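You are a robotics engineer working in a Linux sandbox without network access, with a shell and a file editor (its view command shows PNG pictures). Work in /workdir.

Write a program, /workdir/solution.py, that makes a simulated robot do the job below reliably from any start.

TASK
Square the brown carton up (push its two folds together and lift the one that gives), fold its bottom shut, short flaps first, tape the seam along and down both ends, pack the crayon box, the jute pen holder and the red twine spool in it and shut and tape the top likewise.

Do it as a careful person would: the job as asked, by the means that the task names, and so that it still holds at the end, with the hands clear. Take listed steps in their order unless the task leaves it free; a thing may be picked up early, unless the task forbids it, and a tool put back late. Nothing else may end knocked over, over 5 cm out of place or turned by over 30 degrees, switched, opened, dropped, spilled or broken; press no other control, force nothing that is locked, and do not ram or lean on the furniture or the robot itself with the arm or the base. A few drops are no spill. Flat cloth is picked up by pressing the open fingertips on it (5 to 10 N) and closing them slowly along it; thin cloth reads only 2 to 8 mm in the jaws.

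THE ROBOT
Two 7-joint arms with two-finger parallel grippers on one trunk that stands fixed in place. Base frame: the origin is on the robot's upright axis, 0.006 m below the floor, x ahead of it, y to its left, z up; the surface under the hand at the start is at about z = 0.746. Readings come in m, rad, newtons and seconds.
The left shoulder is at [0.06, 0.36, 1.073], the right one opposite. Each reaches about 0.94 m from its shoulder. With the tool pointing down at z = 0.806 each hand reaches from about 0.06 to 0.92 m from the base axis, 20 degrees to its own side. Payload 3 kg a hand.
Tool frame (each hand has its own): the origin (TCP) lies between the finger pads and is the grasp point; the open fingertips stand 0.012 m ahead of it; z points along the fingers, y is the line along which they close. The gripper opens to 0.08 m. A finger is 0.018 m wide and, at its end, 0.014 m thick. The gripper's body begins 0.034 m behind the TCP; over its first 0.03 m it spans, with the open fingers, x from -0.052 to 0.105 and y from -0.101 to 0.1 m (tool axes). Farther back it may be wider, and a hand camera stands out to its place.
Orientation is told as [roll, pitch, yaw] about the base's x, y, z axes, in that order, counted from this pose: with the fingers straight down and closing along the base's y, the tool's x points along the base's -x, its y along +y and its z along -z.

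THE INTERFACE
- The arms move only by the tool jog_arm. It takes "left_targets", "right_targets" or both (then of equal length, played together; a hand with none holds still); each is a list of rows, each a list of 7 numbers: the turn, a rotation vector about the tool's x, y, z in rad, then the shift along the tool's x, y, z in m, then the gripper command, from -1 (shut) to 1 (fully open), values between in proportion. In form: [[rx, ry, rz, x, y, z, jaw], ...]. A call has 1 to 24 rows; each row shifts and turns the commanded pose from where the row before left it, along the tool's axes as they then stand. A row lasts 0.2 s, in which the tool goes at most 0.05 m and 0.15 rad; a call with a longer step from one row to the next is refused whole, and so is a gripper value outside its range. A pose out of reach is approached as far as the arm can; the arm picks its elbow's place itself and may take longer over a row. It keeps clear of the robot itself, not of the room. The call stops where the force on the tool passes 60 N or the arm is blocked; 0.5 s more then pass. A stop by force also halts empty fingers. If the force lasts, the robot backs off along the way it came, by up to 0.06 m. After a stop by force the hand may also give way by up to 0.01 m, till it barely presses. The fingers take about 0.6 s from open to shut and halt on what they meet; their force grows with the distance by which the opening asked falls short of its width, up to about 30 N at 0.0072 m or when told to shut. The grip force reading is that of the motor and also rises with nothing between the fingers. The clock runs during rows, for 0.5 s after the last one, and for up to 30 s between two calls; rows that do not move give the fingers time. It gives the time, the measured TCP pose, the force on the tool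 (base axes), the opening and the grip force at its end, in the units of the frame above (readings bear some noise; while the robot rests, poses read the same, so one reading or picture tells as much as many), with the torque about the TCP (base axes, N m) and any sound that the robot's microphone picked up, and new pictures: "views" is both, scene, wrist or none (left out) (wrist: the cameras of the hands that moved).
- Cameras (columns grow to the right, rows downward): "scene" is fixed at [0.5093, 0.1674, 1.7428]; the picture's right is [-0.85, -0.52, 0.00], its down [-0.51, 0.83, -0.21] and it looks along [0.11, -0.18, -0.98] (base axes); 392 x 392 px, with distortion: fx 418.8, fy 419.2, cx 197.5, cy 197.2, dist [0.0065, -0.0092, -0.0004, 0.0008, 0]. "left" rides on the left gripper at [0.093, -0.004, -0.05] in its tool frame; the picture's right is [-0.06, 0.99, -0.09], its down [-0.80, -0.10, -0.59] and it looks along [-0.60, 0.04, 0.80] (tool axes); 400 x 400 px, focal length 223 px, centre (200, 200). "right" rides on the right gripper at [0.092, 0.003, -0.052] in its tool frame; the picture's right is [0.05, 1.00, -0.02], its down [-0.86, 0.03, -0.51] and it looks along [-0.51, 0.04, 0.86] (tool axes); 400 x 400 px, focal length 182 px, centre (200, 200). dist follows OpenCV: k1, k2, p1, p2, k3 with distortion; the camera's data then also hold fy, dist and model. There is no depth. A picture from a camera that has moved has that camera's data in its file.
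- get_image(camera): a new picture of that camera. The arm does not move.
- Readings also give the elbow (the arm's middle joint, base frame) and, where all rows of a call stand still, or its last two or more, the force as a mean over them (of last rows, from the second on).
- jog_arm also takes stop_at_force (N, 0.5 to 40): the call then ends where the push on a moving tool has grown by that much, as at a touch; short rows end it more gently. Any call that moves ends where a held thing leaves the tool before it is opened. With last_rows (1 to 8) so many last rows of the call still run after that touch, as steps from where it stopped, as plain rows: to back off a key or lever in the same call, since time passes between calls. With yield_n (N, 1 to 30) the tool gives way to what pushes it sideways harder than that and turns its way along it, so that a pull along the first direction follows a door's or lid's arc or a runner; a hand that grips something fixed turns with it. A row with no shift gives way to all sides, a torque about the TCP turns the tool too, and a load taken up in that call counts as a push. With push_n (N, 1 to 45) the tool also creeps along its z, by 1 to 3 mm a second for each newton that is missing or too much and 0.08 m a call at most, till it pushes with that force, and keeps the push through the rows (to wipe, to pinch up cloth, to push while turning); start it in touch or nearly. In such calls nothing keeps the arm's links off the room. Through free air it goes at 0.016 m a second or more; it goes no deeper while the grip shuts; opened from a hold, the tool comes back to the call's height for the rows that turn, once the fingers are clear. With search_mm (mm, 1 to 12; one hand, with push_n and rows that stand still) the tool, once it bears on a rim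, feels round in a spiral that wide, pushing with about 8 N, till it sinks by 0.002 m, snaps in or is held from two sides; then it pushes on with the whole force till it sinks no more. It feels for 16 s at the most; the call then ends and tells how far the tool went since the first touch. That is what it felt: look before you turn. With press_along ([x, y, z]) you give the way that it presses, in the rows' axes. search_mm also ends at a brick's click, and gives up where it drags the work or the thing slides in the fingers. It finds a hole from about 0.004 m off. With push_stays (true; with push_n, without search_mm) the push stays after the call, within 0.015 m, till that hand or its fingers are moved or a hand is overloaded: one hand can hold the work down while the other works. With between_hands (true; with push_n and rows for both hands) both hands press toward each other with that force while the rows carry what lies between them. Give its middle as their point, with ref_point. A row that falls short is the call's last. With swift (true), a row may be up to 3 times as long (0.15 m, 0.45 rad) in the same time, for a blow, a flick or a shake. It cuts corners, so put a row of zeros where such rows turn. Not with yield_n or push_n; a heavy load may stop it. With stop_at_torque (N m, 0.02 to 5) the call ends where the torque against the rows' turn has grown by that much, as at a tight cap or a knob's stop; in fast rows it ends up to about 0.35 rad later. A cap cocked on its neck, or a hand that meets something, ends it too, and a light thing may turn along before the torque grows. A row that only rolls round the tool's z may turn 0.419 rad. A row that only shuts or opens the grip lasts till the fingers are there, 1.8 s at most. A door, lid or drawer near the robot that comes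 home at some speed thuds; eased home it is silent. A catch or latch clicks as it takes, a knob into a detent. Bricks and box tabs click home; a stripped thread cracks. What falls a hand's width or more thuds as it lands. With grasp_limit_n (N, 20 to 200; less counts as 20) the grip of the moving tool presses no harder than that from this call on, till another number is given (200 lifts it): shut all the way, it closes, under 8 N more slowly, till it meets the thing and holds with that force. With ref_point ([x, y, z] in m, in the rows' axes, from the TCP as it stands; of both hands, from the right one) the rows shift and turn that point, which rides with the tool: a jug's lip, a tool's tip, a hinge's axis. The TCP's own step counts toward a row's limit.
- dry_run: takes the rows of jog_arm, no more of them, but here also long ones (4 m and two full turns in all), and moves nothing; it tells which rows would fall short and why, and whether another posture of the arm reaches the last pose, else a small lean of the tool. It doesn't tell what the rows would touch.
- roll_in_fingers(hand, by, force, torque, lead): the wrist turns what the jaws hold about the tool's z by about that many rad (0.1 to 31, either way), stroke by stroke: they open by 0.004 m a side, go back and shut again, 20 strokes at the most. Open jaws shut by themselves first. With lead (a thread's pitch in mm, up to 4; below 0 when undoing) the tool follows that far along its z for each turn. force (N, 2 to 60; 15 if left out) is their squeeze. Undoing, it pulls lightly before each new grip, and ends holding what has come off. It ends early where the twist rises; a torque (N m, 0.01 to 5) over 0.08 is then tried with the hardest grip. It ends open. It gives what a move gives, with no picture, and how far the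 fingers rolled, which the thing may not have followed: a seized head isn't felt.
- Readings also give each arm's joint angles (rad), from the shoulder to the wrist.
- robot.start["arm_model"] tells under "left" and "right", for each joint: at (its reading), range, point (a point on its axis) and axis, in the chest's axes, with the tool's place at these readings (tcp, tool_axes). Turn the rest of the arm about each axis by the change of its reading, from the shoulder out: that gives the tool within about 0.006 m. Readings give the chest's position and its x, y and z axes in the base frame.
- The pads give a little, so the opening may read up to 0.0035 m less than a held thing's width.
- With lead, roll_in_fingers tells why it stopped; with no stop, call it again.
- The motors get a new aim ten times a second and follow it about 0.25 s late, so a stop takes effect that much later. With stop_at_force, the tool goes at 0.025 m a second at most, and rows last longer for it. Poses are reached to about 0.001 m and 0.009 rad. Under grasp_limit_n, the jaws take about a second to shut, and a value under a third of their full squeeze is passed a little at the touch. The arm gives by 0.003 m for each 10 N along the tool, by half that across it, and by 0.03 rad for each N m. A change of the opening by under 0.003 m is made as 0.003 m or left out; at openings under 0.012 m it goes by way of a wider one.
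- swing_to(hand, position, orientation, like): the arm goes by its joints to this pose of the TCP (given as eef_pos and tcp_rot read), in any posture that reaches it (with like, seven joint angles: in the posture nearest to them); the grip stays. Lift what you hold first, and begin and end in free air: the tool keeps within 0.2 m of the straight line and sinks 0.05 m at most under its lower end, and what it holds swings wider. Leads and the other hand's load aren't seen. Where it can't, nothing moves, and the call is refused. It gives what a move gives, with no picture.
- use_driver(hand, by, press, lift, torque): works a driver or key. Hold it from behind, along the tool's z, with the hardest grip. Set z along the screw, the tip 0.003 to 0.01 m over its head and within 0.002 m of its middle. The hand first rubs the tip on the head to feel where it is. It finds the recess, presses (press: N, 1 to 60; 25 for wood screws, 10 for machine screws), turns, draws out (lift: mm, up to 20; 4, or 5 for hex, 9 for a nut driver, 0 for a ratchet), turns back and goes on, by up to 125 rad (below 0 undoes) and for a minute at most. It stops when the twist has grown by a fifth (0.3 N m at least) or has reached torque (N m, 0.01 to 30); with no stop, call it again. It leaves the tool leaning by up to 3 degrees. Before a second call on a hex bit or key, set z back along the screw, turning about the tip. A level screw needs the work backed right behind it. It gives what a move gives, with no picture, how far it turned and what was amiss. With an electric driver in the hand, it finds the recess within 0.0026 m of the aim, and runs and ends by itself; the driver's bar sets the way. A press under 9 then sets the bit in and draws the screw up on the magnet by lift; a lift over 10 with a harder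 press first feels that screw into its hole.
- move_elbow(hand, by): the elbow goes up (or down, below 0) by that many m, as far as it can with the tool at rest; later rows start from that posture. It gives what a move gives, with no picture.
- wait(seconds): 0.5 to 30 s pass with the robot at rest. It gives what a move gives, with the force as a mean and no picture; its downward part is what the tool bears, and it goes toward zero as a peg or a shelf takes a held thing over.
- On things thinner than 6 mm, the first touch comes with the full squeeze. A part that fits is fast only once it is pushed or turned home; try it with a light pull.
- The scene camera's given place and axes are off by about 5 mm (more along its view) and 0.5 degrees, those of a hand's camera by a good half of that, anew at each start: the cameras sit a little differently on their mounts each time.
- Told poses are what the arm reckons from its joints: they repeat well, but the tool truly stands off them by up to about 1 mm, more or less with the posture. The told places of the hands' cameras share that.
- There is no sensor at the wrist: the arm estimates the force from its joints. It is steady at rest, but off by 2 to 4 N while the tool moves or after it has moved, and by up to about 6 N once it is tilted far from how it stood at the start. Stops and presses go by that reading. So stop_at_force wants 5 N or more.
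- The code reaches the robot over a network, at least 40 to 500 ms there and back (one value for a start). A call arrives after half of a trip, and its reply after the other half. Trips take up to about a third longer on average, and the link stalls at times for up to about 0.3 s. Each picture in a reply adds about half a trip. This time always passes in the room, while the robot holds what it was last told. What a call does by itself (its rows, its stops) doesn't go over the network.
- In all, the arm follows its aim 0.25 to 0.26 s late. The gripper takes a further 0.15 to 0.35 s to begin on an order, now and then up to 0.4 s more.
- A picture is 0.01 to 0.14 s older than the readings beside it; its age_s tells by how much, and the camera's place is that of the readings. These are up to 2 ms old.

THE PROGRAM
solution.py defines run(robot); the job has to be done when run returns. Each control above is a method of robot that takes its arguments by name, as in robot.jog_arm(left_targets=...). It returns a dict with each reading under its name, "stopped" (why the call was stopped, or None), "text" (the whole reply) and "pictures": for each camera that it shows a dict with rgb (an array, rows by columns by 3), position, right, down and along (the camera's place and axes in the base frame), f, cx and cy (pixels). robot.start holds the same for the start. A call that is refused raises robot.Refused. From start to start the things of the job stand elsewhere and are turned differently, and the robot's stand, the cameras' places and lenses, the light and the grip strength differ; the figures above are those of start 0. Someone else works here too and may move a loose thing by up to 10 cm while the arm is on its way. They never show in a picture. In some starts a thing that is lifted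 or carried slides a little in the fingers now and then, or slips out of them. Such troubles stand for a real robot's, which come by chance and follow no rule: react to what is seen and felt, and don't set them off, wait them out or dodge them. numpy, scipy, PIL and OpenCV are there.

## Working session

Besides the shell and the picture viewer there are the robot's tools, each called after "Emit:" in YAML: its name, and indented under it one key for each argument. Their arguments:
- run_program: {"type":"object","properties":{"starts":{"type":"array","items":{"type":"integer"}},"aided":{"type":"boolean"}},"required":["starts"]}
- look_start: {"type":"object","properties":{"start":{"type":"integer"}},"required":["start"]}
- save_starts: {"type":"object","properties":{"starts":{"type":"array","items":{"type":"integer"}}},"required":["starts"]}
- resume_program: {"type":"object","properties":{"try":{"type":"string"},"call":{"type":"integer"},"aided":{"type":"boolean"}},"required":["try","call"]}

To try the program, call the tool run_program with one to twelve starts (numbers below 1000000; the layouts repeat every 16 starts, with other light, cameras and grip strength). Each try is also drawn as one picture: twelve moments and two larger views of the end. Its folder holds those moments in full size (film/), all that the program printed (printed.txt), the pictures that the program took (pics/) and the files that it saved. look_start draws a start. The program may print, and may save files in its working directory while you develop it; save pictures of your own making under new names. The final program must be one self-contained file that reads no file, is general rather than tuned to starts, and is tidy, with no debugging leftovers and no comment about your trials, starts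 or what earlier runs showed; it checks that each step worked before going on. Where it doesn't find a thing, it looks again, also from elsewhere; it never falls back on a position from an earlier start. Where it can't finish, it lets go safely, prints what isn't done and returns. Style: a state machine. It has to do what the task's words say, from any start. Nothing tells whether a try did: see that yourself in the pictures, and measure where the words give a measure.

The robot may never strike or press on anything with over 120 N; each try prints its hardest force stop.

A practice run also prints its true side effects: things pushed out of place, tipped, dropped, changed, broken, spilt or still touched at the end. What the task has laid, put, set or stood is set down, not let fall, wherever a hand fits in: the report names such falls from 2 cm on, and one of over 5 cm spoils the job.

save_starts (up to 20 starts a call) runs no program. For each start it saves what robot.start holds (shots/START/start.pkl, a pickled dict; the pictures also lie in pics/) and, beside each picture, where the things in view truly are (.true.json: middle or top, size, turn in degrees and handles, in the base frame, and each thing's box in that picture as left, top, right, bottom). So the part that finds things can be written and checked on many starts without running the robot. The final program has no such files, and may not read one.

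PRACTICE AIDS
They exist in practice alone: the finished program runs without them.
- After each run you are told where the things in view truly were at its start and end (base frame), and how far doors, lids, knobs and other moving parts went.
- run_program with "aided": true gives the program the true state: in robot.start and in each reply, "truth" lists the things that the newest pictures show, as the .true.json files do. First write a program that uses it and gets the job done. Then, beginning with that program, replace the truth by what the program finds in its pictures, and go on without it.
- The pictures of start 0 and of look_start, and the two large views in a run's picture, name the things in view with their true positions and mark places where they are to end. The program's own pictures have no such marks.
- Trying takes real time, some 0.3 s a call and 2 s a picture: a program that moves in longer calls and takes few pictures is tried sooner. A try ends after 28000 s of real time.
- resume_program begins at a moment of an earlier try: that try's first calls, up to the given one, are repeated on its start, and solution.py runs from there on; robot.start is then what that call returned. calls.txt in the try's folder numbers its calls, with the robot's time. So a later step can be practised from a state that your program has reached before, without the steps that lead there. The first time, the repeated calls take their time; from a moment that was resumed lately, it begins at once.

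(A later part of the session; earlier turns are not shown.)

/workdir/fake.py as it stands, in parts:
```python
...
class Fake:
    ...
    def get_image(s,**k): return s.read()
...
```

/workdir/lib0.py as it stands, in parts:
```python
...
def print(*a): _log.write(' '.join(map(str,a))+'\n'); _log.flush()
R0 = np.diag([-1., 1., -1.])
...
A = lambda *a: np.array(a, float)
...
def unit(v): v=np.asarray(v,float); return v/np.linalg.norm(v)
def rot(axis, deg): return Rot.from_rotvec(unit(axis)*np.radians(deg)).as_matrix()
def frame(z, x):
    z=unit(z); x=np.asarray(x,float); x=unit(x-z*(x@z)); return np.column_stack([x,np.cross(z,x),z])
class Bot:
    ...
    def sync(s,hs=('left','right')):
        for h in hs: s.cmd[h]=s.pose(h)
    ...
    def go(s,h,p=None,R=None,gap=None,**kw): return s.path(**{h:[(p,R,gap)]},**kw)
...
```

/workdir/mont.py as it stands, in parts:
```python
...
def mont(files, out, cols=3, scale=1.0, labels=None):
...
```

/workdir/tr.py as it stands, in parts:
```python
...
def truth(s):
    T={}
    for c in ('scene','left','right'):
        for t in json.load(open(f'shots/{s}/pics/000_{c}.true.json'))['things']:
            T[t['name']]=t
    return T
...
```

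```bash
cd /workdir && for f in e_flip0 e_flip e_spread kin fake geo tr; do echo "## $f"; cat $f.py; done; cat last.sh
```

```text
## e_flip0
def run(robot):
    b=Bot(robot); zt=0.747; b.names=('brown carton','red tape gun',); b.verbose=0
    c=A(0.603,0.027,zt)
    a=np.radians(-38); gx=A(np.cos(a),np.sin(a),0); gy=np.cross(Z,gx)
    G=A(0.602,-0.341,0.776)-0.0925*gx-0.0175*gy+gx*0.052; R=frame(-Z,-gx)
    b.path(right=[gunpose(A(0.42,-0.25,1.0),10)],left=[(b.cmd['left'][0]+Z*0.1,None)],tag='away'); b.sync(['left'])
    b.path(right=[(G+Z*0.3,R),(G+Z*0.02,R)],left=[(A(0.55,0.25,1.05),R0)]); b.go('right',G,step=0.004,tag='down'); b.grip('right',0.06); b.go('right',G+Z*0.2); b.tr(None); b.sync()
    ax=-Y; d=X; ln=lambda r: -d*np.cos(np.radians(r))+Z*np.sin(np.radians(r))
    b.verbose=1
    for p0,p1 in((c+Z*0.129,c+X*0.035+Z*0.1138),(c+X*0.015+Z*0.1138,c+Z*0.075)):
        b.two([((p0+Z*0.14-ax*0.2,R0),(p0+Z*0.14+ax*0.2,R0)),sq(p0+Z*0.08,ax,0.13,ln(0),0),sq(p0,ax,0.095,ln(0),0)],tag='pre')
        b.two([sq(p0,ax,0.074,ln(0),0)],step=0.005,tag='sq')
        top=(p0+p1)/2; top[2]=zt+0.185
        b.two([sq(top,ax,0.074,ln(r),22*r/90) for r in range(0,91,10)]+[sq(p1+Z*0.01,ax,0.074,Z,22)],step=0.02,turn=0.1,tag='turned'); b.tr(None)
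        b.two([sq(p1,ax,0.074,Z,22),sq(p1,ax,0.095,Z,22)],step=0.004); b.tr(None)
        b.two([sq(p1+Z*0.15,ax,0.13,Z,22)])
    b.verbose=0
    b.two([((c+Z*0.3+Y*0.2,R0),(c+Z*0.3-Y*0.2,R0))]); b.save()
    c,u,v=box(b); c[2]=zt+0.108; v=v*np.sign(v[1]); print(c,u,v)
    def out(s,th,r,al,off=0,gap=0.06):
        n=s*v; t=np.radians(th); R=lean(n,al,n)
        d=Z*np.cos(t)+n*np.sin(t); m=-n*np.cos(t)+Z*np.sin(t)
        return touch(R,gap,c+n*0.077+d*r+m*(0.002+off),m)
    S=lambda *a,**k:(out(1,*a,**k),out(-1,*a,**k))
    b.two([S(0,0.14,15,0.0),S(0,0.1,15,0.012),S(0,0.055,15,0.012)],tag='pre');b.tr(None)
    for th in range(15,151,15):
        r=b.two([S(th,0.055-0.01*th/90,15+th/10)],step=0.004,tag=str(th));b.tr(None)
        if r['stopped'] or np.linalg.norm(b.force('left'))>25: break
    b.two([S(t,0.055-0.01*t/90,15+t/10) for t in range(th,14,-15)]+[S(15,0.14,15)],step=0.01,tag='off');b.tr(None)
## e_flip
def run(robot):
    b=Bot(robot); zt=0.747; b.names=('brown carton',); b.verbose=0
    c=A(0.603,0.027,zt)
    ax=-Y; d=X; ln=lambda r: -d*np.cos(np.radians(r))+Z*np.sin(np.radians(r))
    b.verbose=0
    for p0,p1 in((c+Z*0.129,c+X*0.035+Z*0.1138),(c+Z*0.145,c+X*0.031+Z*0.09)):
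        b.two([((p0+Z*0.14-ax*0.2,R0),(p0+Z*0.14+ax*0.2,R0)),sq(p0+Z*0.08,ax,0.13,ln(0),0),sq(p0,ax,0.095,ln(0),0)],tag='pre')
        b.two([sq(p0,ax,0.074,ln(0),0)],step=0.005,tag='sq')
        top=(p0+p1)/2; top[2]=zt+0.185
        b.two([sq(top,ax,0.074,ln(r),8*r/90) for r in range(0,91,10)]+[sq(p1+Z*0.01,ax,0.074,Z,8)],step=0.02,turn=0.1,tag='turned'); b.tr(None)
        b.two([sq(p1,ax,0.074,Z,8),sq(p1,ax,0.095,Z,8)],step=0.004); b.tr(None)
        b.two([sq(p1+Z*0.15,ax,0.13,Z,8)])
    b.verbose=0
    b.two([((c+Z*0.3+Y*0.2,R0),(c+Z*0.3-Y*0.2,R0))]); b.save()
    c,u,v=box(b); c=c-v*0.154; c[2]=zt+0.108; v=v*np.sign(v[1]); print(c,u,v)
    def out(s,th,r,al,off=0,gap=0.06):
        n=s*v; t=np.radians(th); R=lean(n,al,n)
        d=Z*np.cos(t)+n*np.sin(t); m=-n*np.cos(t)+Z*np.sin(t)
        return touch(R,gap,c+n*0.077+d*r+m*(0.002+off),m)
    S=lambda *a,**k:(out(1,*a,**k),out(-1,*a,**k))
    b.two([S(0,0.14,15,0.0),S(0,0.1,15,0.012),S(0,0.055,15,0.012)],tag='pre');b.tr(None)
    for th in range(15,151,15):
        r=b.two([S(th,0.055-0.01*th/90,15+th/10)],step=0.004,tag=str(th));b.tr(None)
        if r['stopped'] or np.linalg.norm(b.force('left'))>25: break
    b.two([S(t,0.055-0.01*t/90,15+t/10) for t in range(th,14,-15)]+[S(15,0.14,15)],step=0.01,tag='off');b.tr(None)
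## e_spread
def run(robot):
    b=Bot(robot); zt=0.747; b.names=('brown carton',); b.verbose=0
    c=A(0.603,0.027,zt)
    c[2]=zt+0.108; v=Y; b.names=('back wall',)
    def out(s,th,r,al,off=0,gap=0.06):
        n=s*v; t=np.radians(th); R=lean(n,al,n)
        d=Z*np.cos(t)+n*np.sin(t); m=-n*np.cos(t)+Z*np.sin(t)
        return touch(R,gap,c+n*0.077+d*r+m*(0.002+off),m)
    S=lambda *a,**k:(out(1,*a,**k),out(-1,*a,**k))
    b.two([S(0,0.14,15,0.0),S(0,0.1,15,0.012),S(0,0.055,15,0.012)],tag='pre');b.tr(None)
    for th in range(15,151,15):
        r=b.two([S(th,0.055-0.01*th/90,15+th/10)],step=0.004,tag=str(th));b.tr(None)
        if r['stopped'] or np.linalg.norm(b.force('left'))>25: break
    b.two([S(t,0.055-0.01*t/90,15+t/10) for t in range(th,14,-15)]+[S(15,0.14,15)],step=0.01,tag='off');b.tr(None)
    b.save()
## kin
import numpy as np, pickle
from scipy.spatial.transform import Rotation as Rot
def rodr(a,t):
    K=np.array([[0,-a[2],a[1]],[a[2],0,-a[0]],[-a[1],a[0],0]]); return np.eye(3)+np.sin(t)*K+(1-np.cos(t))*K@K
class Arm:
    def __init__(s,start,h):
        m=start['arm_model'][h]; c=np.array(start['chest position'])
        s.q0=np.array(m['at']); s.pt=np.array(m['point'])+c; s.ax=np.array(m['axis']); s.ax/=np.linalg.norm(s.ax,axis=1)[:,None]
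        s.tcp=np.array(m['tcp'])+c; s.R=Rot.from_matrix(np.array(m['tool_axes']).T).as_matrix(); s.lo,s.hi=np.array(m['range']).T
        s.nom=np.array([0,0.2,0,2.2,0,1.2,-0.78])
    def fk(s,q):
        R=np.eye(3); t=np.zeros(3); P=[];Ax=[]
        for i in range(7):
            P.append(R@s.pt[i]+t); Ax.append(R@s.ax[i])
            r=rodr(s.ax[i],q[i]-s.q0[i]); t=t+R@(s.pt[i]-r@s.pt[i]); R=R@r
        return R@s.tcp+t,R@s.R,np.array(P),np.array(Ax)
    def ik(s,p,R,q,it=30,null=0.0):
        q=np.array(q,float)
        for k in range(it):
            p0,R0,P,Ax=s.fk(q); e=np.r_[p-p0,0.3*Rot.from_matrix(R@R0.T).as_rotvec()]
            if np.linalg.norm(e)<2e-4 and k>0: break
            J=np.vstack([np.cross(Ax,p0-P).T,0.3*Ax.T]); Ji=J.T@np.linalg.inv(J@J.T+1e-4*np.eye(6))
            dq=Ji@e+(np.eye(7)-Ji@J)@(s.nom-q)*(null if k==0 else 0)
            q=np.clip(q+dq*min(1,0.3/np.abs(dq).max()),s.lo,s.hi)
        return q,np.linalg.norm(e)
    def follow(s,q,p,R,null=0.0):
        p0,R0,_,_=s.fk(q); rv=Rot.from_matrix(R0.T@R).as_rotvec(); n=int(max(np.linalg.norm(p-p0)/0.04,np.linalg.norm(rv)/0.14))+1; worst=0
        for k in range(1,n+1):
            q,e=s.ik(p0+(p-p0)*k/n,R0@Rot.from_rotvec(rv*k/n).as_matrix(),q,null=null); worst=max(worst,e)
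        return q,worst
## fake
"""kinematic dry run of solution.py: python3 fake.py START [state.pkl]"""
import sys,pickle,numpy as np
from scipy.spatial.transform import Rotation as Rot
from kin import Arm
R0=np.diag([-1.,1,-1])
class Fake:
    class Refused(Exception): pass
    def __init__(s,n,state=None):
        st=pickle.load(open(f'shots/{n}/start.pkl','rb')); s.arm={h:Arm(st,h) for h in('left','right')}; s.base=st
        if state: st={**st,**pickle.load(open(state,'rb'))}
        s.q={h:np.array(st[h+'_joint angles']) for h in s.arm}; s.cmd={h:s.arm[h].fk(s.q[h])[:2] for h in s.arm}; s.start=s.read(); s.n=0; s.fake=True
    def read(s):
        d=dict(s.base); d['stopped']=None; d['text']=''; d['truth']=[]
        for h in s.arm:
            p,R=s.cmd[h]; d[h+'_eef_pos']=list(p); d[h+'_tcp_rot']=list(Rot.from_matrix(R@R0).as_euler('xyz')); d[h+'_joint angles']=list(s.q[h])
        return d
    def jog_arm(s,left_targets=None,right_targets=None,**k):
        s.n+=1; o=f'{s.n:2d}'
        for h,rows in(('left',left_targets),('right',right_targets)):
            if not rows: continue
            a=s.arm[h]; w=0; m=9; sing=9; low=9
            for r in rows:
                p,R=s.cmd[h]; s.cmd[h]=(p+R@r[3:6],R@Rot.from_rotvec(r[:3]).as_matrix())
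                s.q[h],e=a.ik(*s.cmd[h],s.q[h],null=0.02); w=max(w,e); q=s.q[h]; mm=np.minimum(q-a.lo,a.hi-q)
                if mm.min()<m: m=mm.min(); j=mm.argmin()+1
                sing=min(sing,abs(q[5])); low=min(low,a.fk(q)[2][3:,2].min())
            o+=f' | {h[0]} {s.cmd[h][0].round(2)} err {w*1000:.0f} marg {m:.2f}(q{j}) q6min {sing:.2f} low {low:.2f} q={q.round(1)}'
        sys.stdout.write(o+'\n'); return s.read()
    def wait(s,**k): return s.read()
    def get_image(s,**k): return s.read()
import solution
solution.run(Fake(int(sys.argv[1]),*sys.argv[2:]))
## geo
import numpy as np, cv2, pickle
def project(P,X):
    X=np.asarray(X,float); d=X-P['position']; z=d@P['along']; x=d@P['right']/z; y=d@P['down']/z
    if P.get('dist') is not None:
        k1,k2,p1,p2,k3=P['dist']; r=x*x+y*y; s=1+k1*r+k2*r*r+k3*r**3
        x,y=x*s+2*p1*x*y+p2*(r+2*x*x), y*s+p1*(r+2*y*y)+2*p2*x*y
    return np.stack([P['cx']+P['f']*x-0.5,P['cy']+P.get('fy',P['f'])*y-0.5],-1)
def ortho(P,O,ex,ey,xr,yr,res):
    xs=np.arange(xr[0],xr[1],res); ys=np.arange(yr[1],yr[0],-res)
    X=O+xs[None,:,None]*ex+ys[:,None,None]*ey
    uv=project(P,X).astype(np.float32)
    return cv2.remap(P['rgb'],uv[...,0],uv[...,1],cv2.INTER_CUBIC)[:,:,::-1].copy()
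def grid(im,xr,yr,res,step=0.02):
    o=im.copy()
    for x in np.arange(np.ceil(xr[0]/step)*step,xr[1],step):
        c=int(round((x-xr[0])/res)); cv2.line(o,(c,0),(c,im.shape[0]),(255,0,0),1); cv2.putText(im,f'{x*1000:.0f}',(c+1,10),0,0.35,(255,0,0),1)
    for y in np.arange(np.ceil(yr[0]/step)*step,yr[1],step):
        r=int(round((yr[1]-y)/res)); cv2.line(o,(0,r),(im.shape[1],r),(255,0,0),1); cv2.putText(im,f'{y*1000:.0f}',(1,r-1),0,0.35,(255,0,0),1)
    return cv2.addWeighted(im,0.7,o,0.3,0)
## tr
import json,pickle,numpy as np
def truth(s):
    T={}
    for c in ('scene','left','right'):
        for t in json.load(open(f'shots/{s}/pics/000_{c}.true.json'))['things']:
            T[t['name']]=t
    return T
if __name__=='__main__':
    names=set()
    for s in range(16): names|=set(truth(s))
    for n in sorted(names):
        print('==',n)
        for s in range(16):
            t=truth(s).get(n)
            if t and (s<3 or 'flap' not in n): print(s,{k:v for k,v in t.items() if k not in('name','box','moves','shut_open')})
ls -d /workdir/runs/*|sort -V|tail -1
```

View /workdir/start0/pics/000_scene.png

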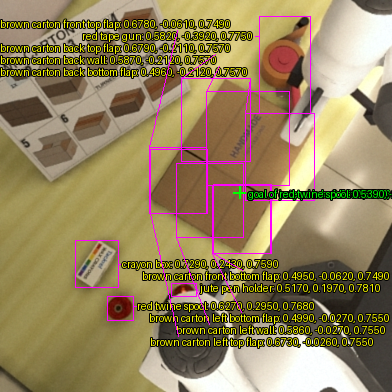

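```bash
cd /workdir && d=$(./last.sh); echo $d; ls $d; cat $d/log.txt | cut -c1-220; tail -32 $d/calls.txt | cut -c1-150; cat mont.py; python3 mont.py v/a.png 1 1.6 $d/l0.png
```

```text
/workdir/runs/042_start1
calls.txt
film
film.png
l0.pkl
l0.png
log.txt
pics
printed.txt
solution.py
state.pkl
[at box] t=292  | l 762,312,772 e=2,0,2 r=0 F=0,-2,1 g=74 
[grip] t=295  | l 761,312,770 e=1,1,0 r=0 F=1,-2,1 g=46 
17.9
[over] t=298  | l 601,63,967 e=-1,0,0 r=0 F=0,1,1 g=46 
 T  BB=90 FB=90 LB=90 RB=90 BT=-73 FT=-75 LW=89 RW=89 k wall:601,104,802 yaw None tilt None on box:601,35,956 yaw -91.0 tilt 0 holder:503,285,783 yaw 88.0 tilt 0  spool:667,366,768 yaw -141.0 tilt 0
[in] t=306  | l 602,65,784 e=0,2,-1 r=0 F=2,0,0 g=46 
 T  BB=90 FB=90 LB=90 RB=90 BT=-73 FT=-75 LW=89 RW=89 k wall:601,104,802 yaw None tilt None on box:602,36,773 yaw -91.0 tilt 0 holder:503,285,783 yaw 88.0 tilt 0  spool:667,366,768 yaw -141.0 tilt 0
[out] t=311  | l 602,65,966 e=0,2,-1 r=0 F=0,0,0 g=58 
 T  BB=90 FB=90 LB=90 RB=90 BT=-73 FT=-75 LW=89 RW=89 k wall:601,104,802 yaw None tilt None on box:602,36,764 yaw -91.0 tilt 0 holder:503,285,783 yaw 88.0 tilt 0  spool:667,366,768 yaw -141.0 tilt 0
[at spool] t=314  | l 668,367,783 e=1,1,1 r=0 F=1,0,2 g=75 
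[grip] t=317  | l 668,367,782 e=0,1,0 r=0 F=1,-1,1 g=49 
20.3
[over] t=320  | l 602,66,966 e=0,1,-1 r=0 F=2,0,0 g=49 
 T  BB=90 FB=90 LB=90 RB=90 BT=-73 FT=-75 LW=89 RW=89 k wall:601,104,802 yaw None tilt None on box:602,36,764 yaw -91.0 tilt 0 holder:503,285,783 yaw 88.0 tilt 0  spool:602,66,952 yaw -141.0 tilt 0
[in] t=327  | l 603,66,814 e=1,1,0 r=0 F=0,1,0 g=49 
 T  BB=90 FB=90 LB=90 RB=90 BT=-73 FT=-75 LW=89 RW=89 k wall:601,104,802 yaw None tilt None on box:602,36,764 yaw -91.0 tilt 0 holder:503,285,783 yaw 88.0 tilt 0  spool:603,66,800 yaw -141.0 tilt 0
[out] t=331  | l 601,65,967 e=-1,0,0 r=0 F=1,0,-1 g=61 
 T  BB=90 FB=90 LB=90 RB=90 BT=-73 FT=-75 LW=89 RW=89 k wall:601,104,802 yaw None tilt None on box:602,36,764 yaw -91.0 tilt 0 holder:503,285,783 yaw 88.0 tilt 0  spool:603,66,798 yaw -141.0 tilt 0
[at holder] t=334  | l 504,286,807 e=1,1,0 r=0 F=0,0,2 g=75 
[grip] t=336  | l 504,286,807 e=1,1,0 r=0 F=0,0,1 g=55 
20.1
[over] t=339  | l 602,5,966 e=0,0,-1 r=0 F=0,0,-1 g=55 
 T  BB=90 FB=90 LB=90 RB=90 BT=-73 FT=-75 LW=89 RW=89 k wall:601,104,802 yaw None tilt None on box:602,36,764 yaw -91.0 tilt 0 holder:602,5,943 yaw 88.0 tilt 0  spool:603,66,798 yaw -141.0 tilt 0
[in] t=345  | l 603,5,839 e=1,0,0 r=0 F=0,0,1 g=55 
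 T  BB=90 FB=90 LB=90 RB=90 BT=-73 FT=-75 LW=89 RW=89 k wall:601,104,802 yaw None tilt None on box:602,36,764 yaw -91.0 tilt 0 holder:602,4,816 yaw 88.0 tilt 0  spool:603,66,798 yaw -141.0 tilt 0
[out] t=349  | l 602,6,967 e=0,1,0 r=0 F=1,0,0 g=68 
 T  BB=90 FB=90 LB=90 RB=90 BT=-73 FT=-75 LW=89 RW=89 k wall:601,104,802 yaw None tilt None on box:602,36,764 yaw -91.0 tilt 0 holder:602,5,813 yaw 88.0 tilt 0  spool:603,66,798 yaw -141.0 tilt 0
[pre] t=353  | l 720,27,1000 e=-56,0,98 r=10 F=1,0,1 g=62 T=[0.08, 0.13, 0.1] q=[ 0.28  1.14  0.56  0.48 -0.37  1.82 -1.03] | r 442,-65,1025 e=14,-92,124 r=31 F=1,-1,1 g=60 T=[0.17, 0.21, 0.07] q=[-0.65 -0.84  1.31  2.44
 T  BB=90 FB=90 LB=90 RB=90 BT=-73 FT=-75 LW=89 RW=89 k wall:601,104,802 yaw None tilt None on box:602,36,764 yaw -91.0 tilt 0 holder:602,5,813 yaw 88.0 tilt 0  spool:603,66,798 yaw -141.0 tilt 0
[90] t=358  | l 670,28,944 e=-47,1,90 r=10 F=1,0,-1 g=62 | r 489,-88,970 e=2,-114,116 r=31 F=1,-2,2 g=60 
 T  BB=90 FB=90 LB=90 RB=90 BT=-73 FT=-75 LT=-1 LW=89 RW=89 k wall:601,104,802 yaw None tilt None on box:602,36,764 yaw -91.0 tilt 0 holder:602,5,813 yaw 88.0 tilt 0  spool:603,66,798 yaw -141.0 tilt 0
[135] t=360  | l 683,27,928 e=-43,0,94 r=10 F=-1,0,6 g=61 | r 479,-80,952 e=1,-107,117 r=31 F=0,-2,1 g=60 
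 T  BB=90 FB=90 LB=90 RB=90 BT=-73 FT=-75 LT=-8 LW=89 RW=89 k wall:603,104,805 yaw None tilt None on box:602,36,767 yaw -91.0 tilt 2 holder:605,5,816 yaw 88.0 tilt 2  spool:605,66,801 yaw -141.0 tilt 2
[150] t=361  | l 686,27,926 e=-44,0,93 r=10 F=-2,0,2 g=62 | r 476,-78,952 e=2,-105,118 r=31 F=2,1,0 g=60 
 T  BB=90 FB=90 LB=90 RB=90 BT=-73 FT=-75 LT=-3 LW=89 RW=89 k wall:616,105,802 yaw None tilt None on box:617,37,764 yaw -91.0 tilt 0 holder:618,6,813 yaw 88.0 tilt 0  spool:618,66,798 yaw -141.0 tilt 0
[165] t=362  | l 693,28,923 e=-43,1,94 r=10 F=-2,0,4 g=61 | r 470,-74,948 e=2,-102,119 r=31 F=2,0,0 g=60 
 T  BB=90 FB=90 LB=90 RB=90 BT=-73 FT=-75 LT=-6 LW=89 RW=89 k wall:618,105,805 yaw None tilt None on box:618,37,767 yaw -91.0 tilt 2 holder:620,6,816 yaw 88.0 tilt 2  spool:620,66,801 yaw -141.0 tilt 2
[175] t=364  | l 698,27,921 e=-43,0,95 r=10 F=-2,0,2 g=61 | r 465,-71,945 e=2,-98,119 r=31 F=1,-1,-1 g=60 
 T  BB=90 FB=90 LB=90 RB=90 BT=-73 FT=-75 LT=-6 LW=89 RW=89 k wall:621,105,806 yaw None tilt None on box:621,37,768 yaw -91.0 tilt 2 holder:623,6,817 yaw 88.0 tilt 2  spool:623,66,802 yaw -141.0 tilt 2
[up] t=371  | l 656,27,1061 e=-67,0,89 r=10 F=0,0,1 g=62 | r 494,-101,1086 e=12,-128,115 r=31 F=-1,1,0 g=60 
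 T  BB=90 FB=90 LB=90 RB=90 BT=-73 FT=-75 LT=-1 LW=89 RW=89 k wall:619,105,802 yaw None tilt None on box:620,37,764 yaw -91.0 tilt 0 holder:621,6,813 yaw 88.0 tilt 0  spool:622,67,798 yaw -141.0 tilt 0
115 279.3 s jog_arm
116 285.0 s jog_arm
117 286.1 s jog_arm
118 289.3 s jog_arm
119 292.4 s jog_arm
120 294.9 s jog_arm
121 298.2 s jog_arm
122 306.1 s jog_arm
123 307.9 s jog_arm
124 310.6 s jog_arm
125 314.1 s jog_arm
126 316.6 s jog_arm
127 319.9 s jog_arm
128 326.7 s jog_arm
129 328.4 s jog_arm
130 330.8 s jog_arm
131 333.9 s jog_arm
132 336.3 s jog_arm
133 339.4 s jog_arm
134 345.2 s jog_arm
135 346.9 s jog_arm
136 349.1 s jog_arm
137 350.2 s jog_arm
138 350.4 s get_image
139 353.0 s jog_arm
140 357.5 s jog_arm
141 359.7 s jog_arm
142 361.0 s jog_arm
143 362.3 s jog_arm
144 363.5 s jog_arm
145 369.1 s jog_arm
146 370.6 s jog_arm
import sys, cv2, numpy as np
def mont(files, out, cols=3, scale=1.0, labels=None):
    ims=[cv2.imread(f) if isinstance(f,str) else f for f in files]
    h=max(i.shape[0] for i in ims); w=max(i.shape[1] for i in ims)
    rows=(len(ims)+cols-1)//cols
    M=np.zeros((rows*h,cols*w,3),np.uint8)
    for k,i in enumerate(ims):
        r,c=divmod(k,cols); M[r*h:r*h+i.shape[0],c*w:c*w+i.shape[1]]=i
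    if scale!=1: M=cv2.resize(M,None,fx=scale,fy=scale,interpolation=cv2.INTER_CUBIC if scale>1 else cv2.INTER_AREA)
    if labels:
        for k,l in enumerate(labels):
            r,c=divmod(k,cols); cv2.putText(M,str(l),(int(c*w*scale)+3,int(r*h*scale)+14),0,0.45,(0,255,255),1)
    cv2.imwrite(out,M)
if __name__=='__main__':
    fs=sys.argv[4:]
    mont(fs,sys.argv[1],int(sys.argv[2]),float(sys.argv[3]),['/'.join(f.split('/')[-3:]) for f in fs] if len(fs)>1 else None)
```

View /workdir/v/a.png

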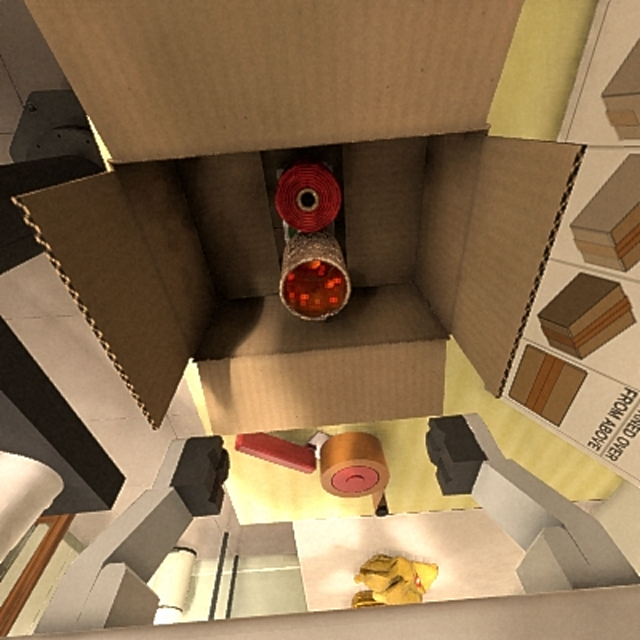

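```bash
cd /workdir && cat > t.py <<'E'
import pickle,cv2,numpy as np
from mont import mont
ims=[pickle.load(open(f'shots/{s}/start.pkl','rb'))['pictures']['scene']['rgb'][:,:,::-1] for s in range(16)]
mont(ims,'v/a.png',4,0.85,list(range(16)))
for s in range(16):
    st=pickle.load(open(f'shots/{s}/start.pkl','rb')); P=st['pictures']['scene']
    print(s,np.round(P['position'],2),np.round(P['along'],2),round(P['f']),P['rgb'].shape,[ (round(st['pictures'][h]['f']), 'dist' in st['pictures'][h]) for h in('left','right')],np.round(st['left_eef_pos'],2),np.round(st['right_eef_pos'],2))
print(st.keys(), P.keys())
E
python3 t.py
```

```text
0 [0.51 0.17 1.74] [ 0.11 -0.18 -0.98] 419 (392, 392, 3) [(223, False), (182, False)] [0.48 0.21 1.04] [ 0.5  -0.2   1.08]
1 [ 0.46 -0.59  1.45] [ 0.15  0.69 -0.71] 389 (392, 392, 3) [(192, False), (192, False)] [0.58 0.32 1.11] [ 0.48 -0.06  1.01]
2 [ 0.34 -0.62  1.44] [ 0.27  0.65 -0.71] 356 (392, 392, 3) [(207, False), (198, False)] [0.63 0.28 1.  ] [ 0.57 -0.12  1.02]
3 [ 0.49 -0.46  1.59] [ 0.3   0.56 -0.77] 494 (392, 392, 3) [(202, False), (224, False)] [0.38 0.39 1.04] [ 0.48 -0.05  1.  ]
4 [ 0.18 -0.76  1.64] [ 0.36  0.65 -0.67] 534 (392, 392, 3) [(217, False), (195, False)] [0.59 0.36 0.99] [ 0.52 -0.1   1.04]
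5 [ 0.18 -0.54  1.43] [ 0.51  0.53 -0.68] 445 (392, 392, 3) [(215, False), (216, False)] [0.48 0.25 1.08] [ 0.51 -0.12  1.06]
6 [0.09 0.66 1.44] [ 0.45 -0.61 -0.65] 518 (392, 392, 3) [(206, False), (196, False)] [0.5  0.41 1.05] [ 0.48 -0.05  1.01]
7 [ 0.07 -1.01  2.14] [ 0.33  0.57 -0.76] 529 (392, 392, 3) [(214, False), (196, False)] [0.39 0.47 1.04] [ 0.48 -0.04  0.99]
8 [-0.1  -0.73  1.41] [ 0.67  0.32 -0.67] 363 (392, 392, 3) [(192, False), (194, False)] [ 0.48 -0.05  1.02] [ 0.37 -0.53  1.08]
9 [ 0.11 -0.88  1.64] [ 0.32  0.7  -0.64] 545 (392, 392, 3) [(183, False), (184, False)] [0.59 0.31 1.02] [ 0.63 -0.15  1.1 ]
10 [ 0.53 -0.56  1.37] [ 0.03  0.78 -0.63] 381 (392, 392, 3) [(190, False), (204, False)] [0.38 0.37 1.08] [ 0.48 -0.04  1.04]
11 [0.37 0.11 1.74] [ 0.23  0.02 -0.97] 467 (392, 392, 3) [(205, False), (192, False)] [0.51 0.41 1.02] [ 0.53 -0.03  1.03]
12 [ 0.54 -0.47  1.55] [ 0.24  0.55 -0.8 ] 512 (392, 392, 3) [(218, False), (229, False)] [0.52 0.4  1.1 ] [ 0.48 -0.05  1.  ]
13 [ 0.25 -0.56  1.43] [ 0.46  0.57 -0.68] 377 (392, 392, 3) [(211, False), (228, False)] [0.58 0.27 1.09] [ 0.58 -0.17  1.04]
14 [0.46 0.44 1.71] [ 0.18 -0.3  -0.94] 407 (392, 392, 3) [(208, False), (204, False)] [0.41 0.38 1.05] [0.48 0.05 1.03]
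15 [ 0.44 -0.43  1.53] [ 0.34  0.48 -0.81] 474 (392, 392, 3) [(230, False), (208, False)] [0.51 0.32 1.07] [ 0.48 -0.06  1.02]
dict_keys(['stopped', 'text', 't', 'left_eef_pos', 'left_tcp_rot', 'left_wrist_force', 'left_wrist_torque', 'left_finger_gap', 'left_grasp_force', 'left_joint angles', 'left_elbow', 'right_eef_pos', 'right_tcp_rot', 'right_wrist_force', 'right_wrist_torque', 'right_finger_gap', 'right_grasp_force', 'right_joint angles', 'right_elbow', 'chest position', 'chest axes', 'pictures', 'arm_model']) dict_keys(['position', 'right', 'down', 'along', 'f', 'cx', 'cy', 'fy', 'dist', 'model', 'age_s', 'rgb'])
```

View /workdir/v/a.png

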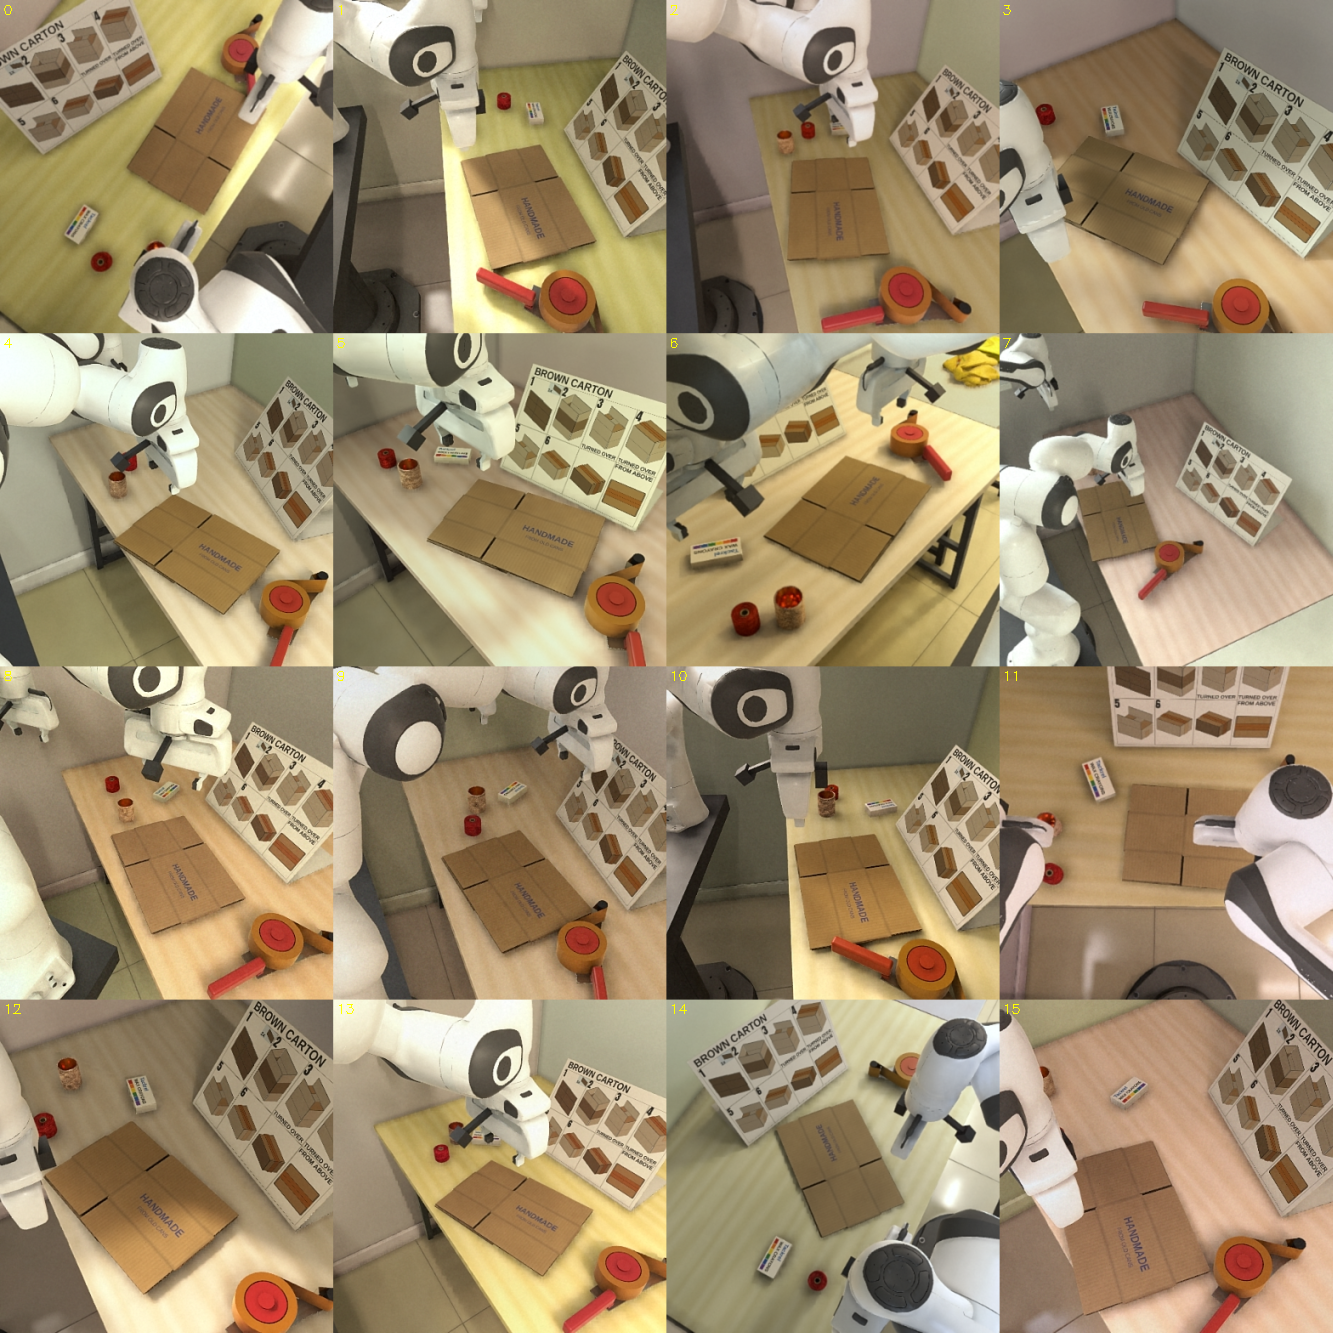

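```bash
cd /workdir && cat lay.py; python3 - <<'E'
from tr import truth
T=truth(1)
for n,t in T.items():
    if 'flap' not in n and 'wall' not in n: print(n,{k:v for k,v in t.items() if k not in('name','box')})
import json
d=json.load(open('shots/1/pics/000_scene.true.json')); print([ (k,v) for k,v in d.items() if k!='things'])
E
python3 lay.py | head -40; ls -la v
```

```text
import numpy as np,cv2,json
from tr import truth
ims=[]
for s in range(16):
    T=truth(s); im=np.full((250,400,3),255,np.uint8); k=250
    px=lambda p:(int(200-(p[1]+0.1)*k),int(250-(p[0]-0.05)*k))
    def fr(t):
        a=np.radians(t['yaw']); u=np.array([np.cos(a),np.sin(a)]); v=np.array([-u[1],u[0]]); c=np.array(t['centre'][:2]); return lambda U,V:c+u*U+v*V
    def rect(f,u0,u1,v0,v1,col): cv2.polylines(im,[np.array([px(f(a,b)) for a,b in((u0,v0),(u1,v0),(u1,v1),(u0,v1))])],True,col,1)
    for x in(0.4,0.6,0.8): cv2.line(im,px((x,1)),px((x,-1)),(230,230,230),1)
    for y in np.arange(-.8,.7,.2): cv2.line(im,px((0,y)),px((1.1,y)),(230,230,230) if abs(y)>.01 else (180,180,180),1)
    for y in(.36,-.36): cv2.circle(im,px((.06,y)),5,(0,0,0),-1)
    for n,t in T.items():
        if n=='brown carton': rect(fr(t),-.11,.26,-.128,.128,(0,100,160))
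        elif n=='red tape gun':
            g=fr(t); f=lambda U,V:g(U-.0925,V-.0175); rect(f,-.057,.073,-.011,.011,(0,0,0)); cv2.circle(im,px(f(.129,.026)),int(.055*k),(0,0,255),1); cv2.circle(im,px(f(.236,-.036)),3,(0,0,0),-1); cv2.line(im,px(f(.07,0)),px(f(.236,-.036)),(0,0,255),1)
        elif n in('crayon box','jute pen holder','red twine spool','carton leaflet'):
            a,b=t['size'][:2]; rect(fr(t),-a/2,a/2,-b/2,b/2,(0,150,0))
        elif 'carton' not in n: print(s,n,t)
    cv2.putText(im,str(s),(5,20),0,.7,(0,0,0),2); cv2.rectangle(im,(0,0),(399,249),(0,0,0),1); ims.append(im)
cv2.imwrite('v/a.png',np.vstack([np.hstack(ims[i:i+4]) for i in range(0,16,4)]))
brown carton {'centre': [0.614, 0.016, 0.749], 'size': [0.22, 0.106, 0.004], 'yaw': -86.0, 'tilt': 0, 'foot_top_z': [0.747, 0.75]}
crayon box {'centre': [0.757, 0.284, 0.76], 'size': [0.093, 0.046, 0.026], 'yaw': -97.0, 'tilt': 0, 'foot_top_z': [0.747, 0.773]}
brown carton inside {'top': [0.567, 0.013, 0.825], 'size': [0.208, 0.138], 'yaw': -86.0}
jute pen holder {'centre': [0.503, 0.285, 0.783], 'size': [0.056, 0.054, 0.072], 'yaw': 88.0, 'tilt': 0, 'foot_top_z': [0.747, 0.819]}
red twine spool {'centre': [0.667, 0.366, 0.768], 'size': [0.049, 0.049, 0.043], 'yaw': -141.0, 'tilt': 0, 'foot_top_z': [0.747, 0.79]}
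[('time_s', 0.0)]
total 2792
drwxr-xr-x 2 agent agent    4096 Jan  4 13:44 .
drwxr-xr-x 7 agent agent    4096 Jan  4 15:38 ..
-rw-r--r-- 1 agent agent  171835 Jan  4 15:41 a.png
-rw-r--r-- 1 agent agent 1315583 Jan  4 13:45 b.png
-rw-r--r-- 1 agent agent 1357992 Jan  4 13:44 c.png
```

```bash
cd /workdir && cat > e1.py <<'E'
def run(robot):
    b=Bot(robot); D=[]; T={}
    def note(tag,r):
        t=r.get('truth') or []
        if isinstance(t,dict): t=t['things']
        T.update({x['name']:x for x in t}); D.append((tag,r['pictures'],dict(T),{k:v for k,v in r.items() if k not in('pictures','truth')}))
    def shot(tag,cams):
        for c in cams: note(tag,robot.get_image(camera=c))
    def ax(t): a=np.radians(t['yaw']); return A(np.cos(a),np.sin(a),0)
    def tl(x,be): return rot(np.cross(x,Z),be)@frame(-Z,x)
    note('start',robot.start)
    b.two([((A(0.4,0.3,1.2),R0,0.08),(A(0.4,-0.3,1.2),R0,0.08))],tag='survey'); shot('survey',('scene','left','right'))
    C=np.array(T['brown carton']['centre']); u=ax(T['brown carton']); v=np.cross(Z,u); C[2]-=0.002; zt=C[2]; up=lambda p,h:A(p[0],p[1],zt+h)
    f=unit(up(C+u*0.075,0)*A(1,1,0)); f=unit(f+v); l=np.cross(Z,f); c=C+u*0.075
    b.two([((up(c+l*0.27-f*0.1,0.36),frame(-Z,-f)),(up(c-l*0.27-f*0.1,0.36),frame(-Z,-f)))],tag='sides'); b.sync(); shot('sides',('left','right'))
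    b.two([((up(C-u*0.125,0.22),frame(-Z,-u),0.04),(up(C+u*0.23,0.22),frame(-Z,-v)))],tag='folds'); b.sync(); shot('folds',('left','right'))
    g=T['red tape gun']; gx=ax(g); G=np.array(g['centre'])-0.0405*gx-0.0175*np.cross(Z,gx)
    t=T['crayon box']; ex=ax(t); ex*=np.sign(ex@(l-f))
    b.two([((up(np.array(t['centre'])+ex*0.028,0.15),tl(ex,29),0.08),(up(G,0.2),frame(-Z,-gx)))],tag='box'); b.sync(); shot('box',('left',)); shot('gun',('right',))
    for n in('red twine spool','jute pen holder'):
        b.go('left',up(T[n]['centre'],0.16),tl(l,10),tag=n); b.sync(); shot(n.split()[-1],('left',))
    pickle.dump(D,open('data.pkl','wb'))
    r=robot.dry_run(left_targets=[[0,0,0,0,0,-0.1,1],[0,0,0,0,0.9,0,1]]); print({k:v for k,v in r.items() if k!='truth'})
    r=robot.swing_to(hand='left',position=[0.4,0.33,1.15],orientation=[0,0,0],like=[0,0,0,2.2,0,1.2,0]); print(r['text'])
E
cat lib0.py lib1.py e1.py > solution.py; cp e1.py e_data.py
```

```text
(no output)
```

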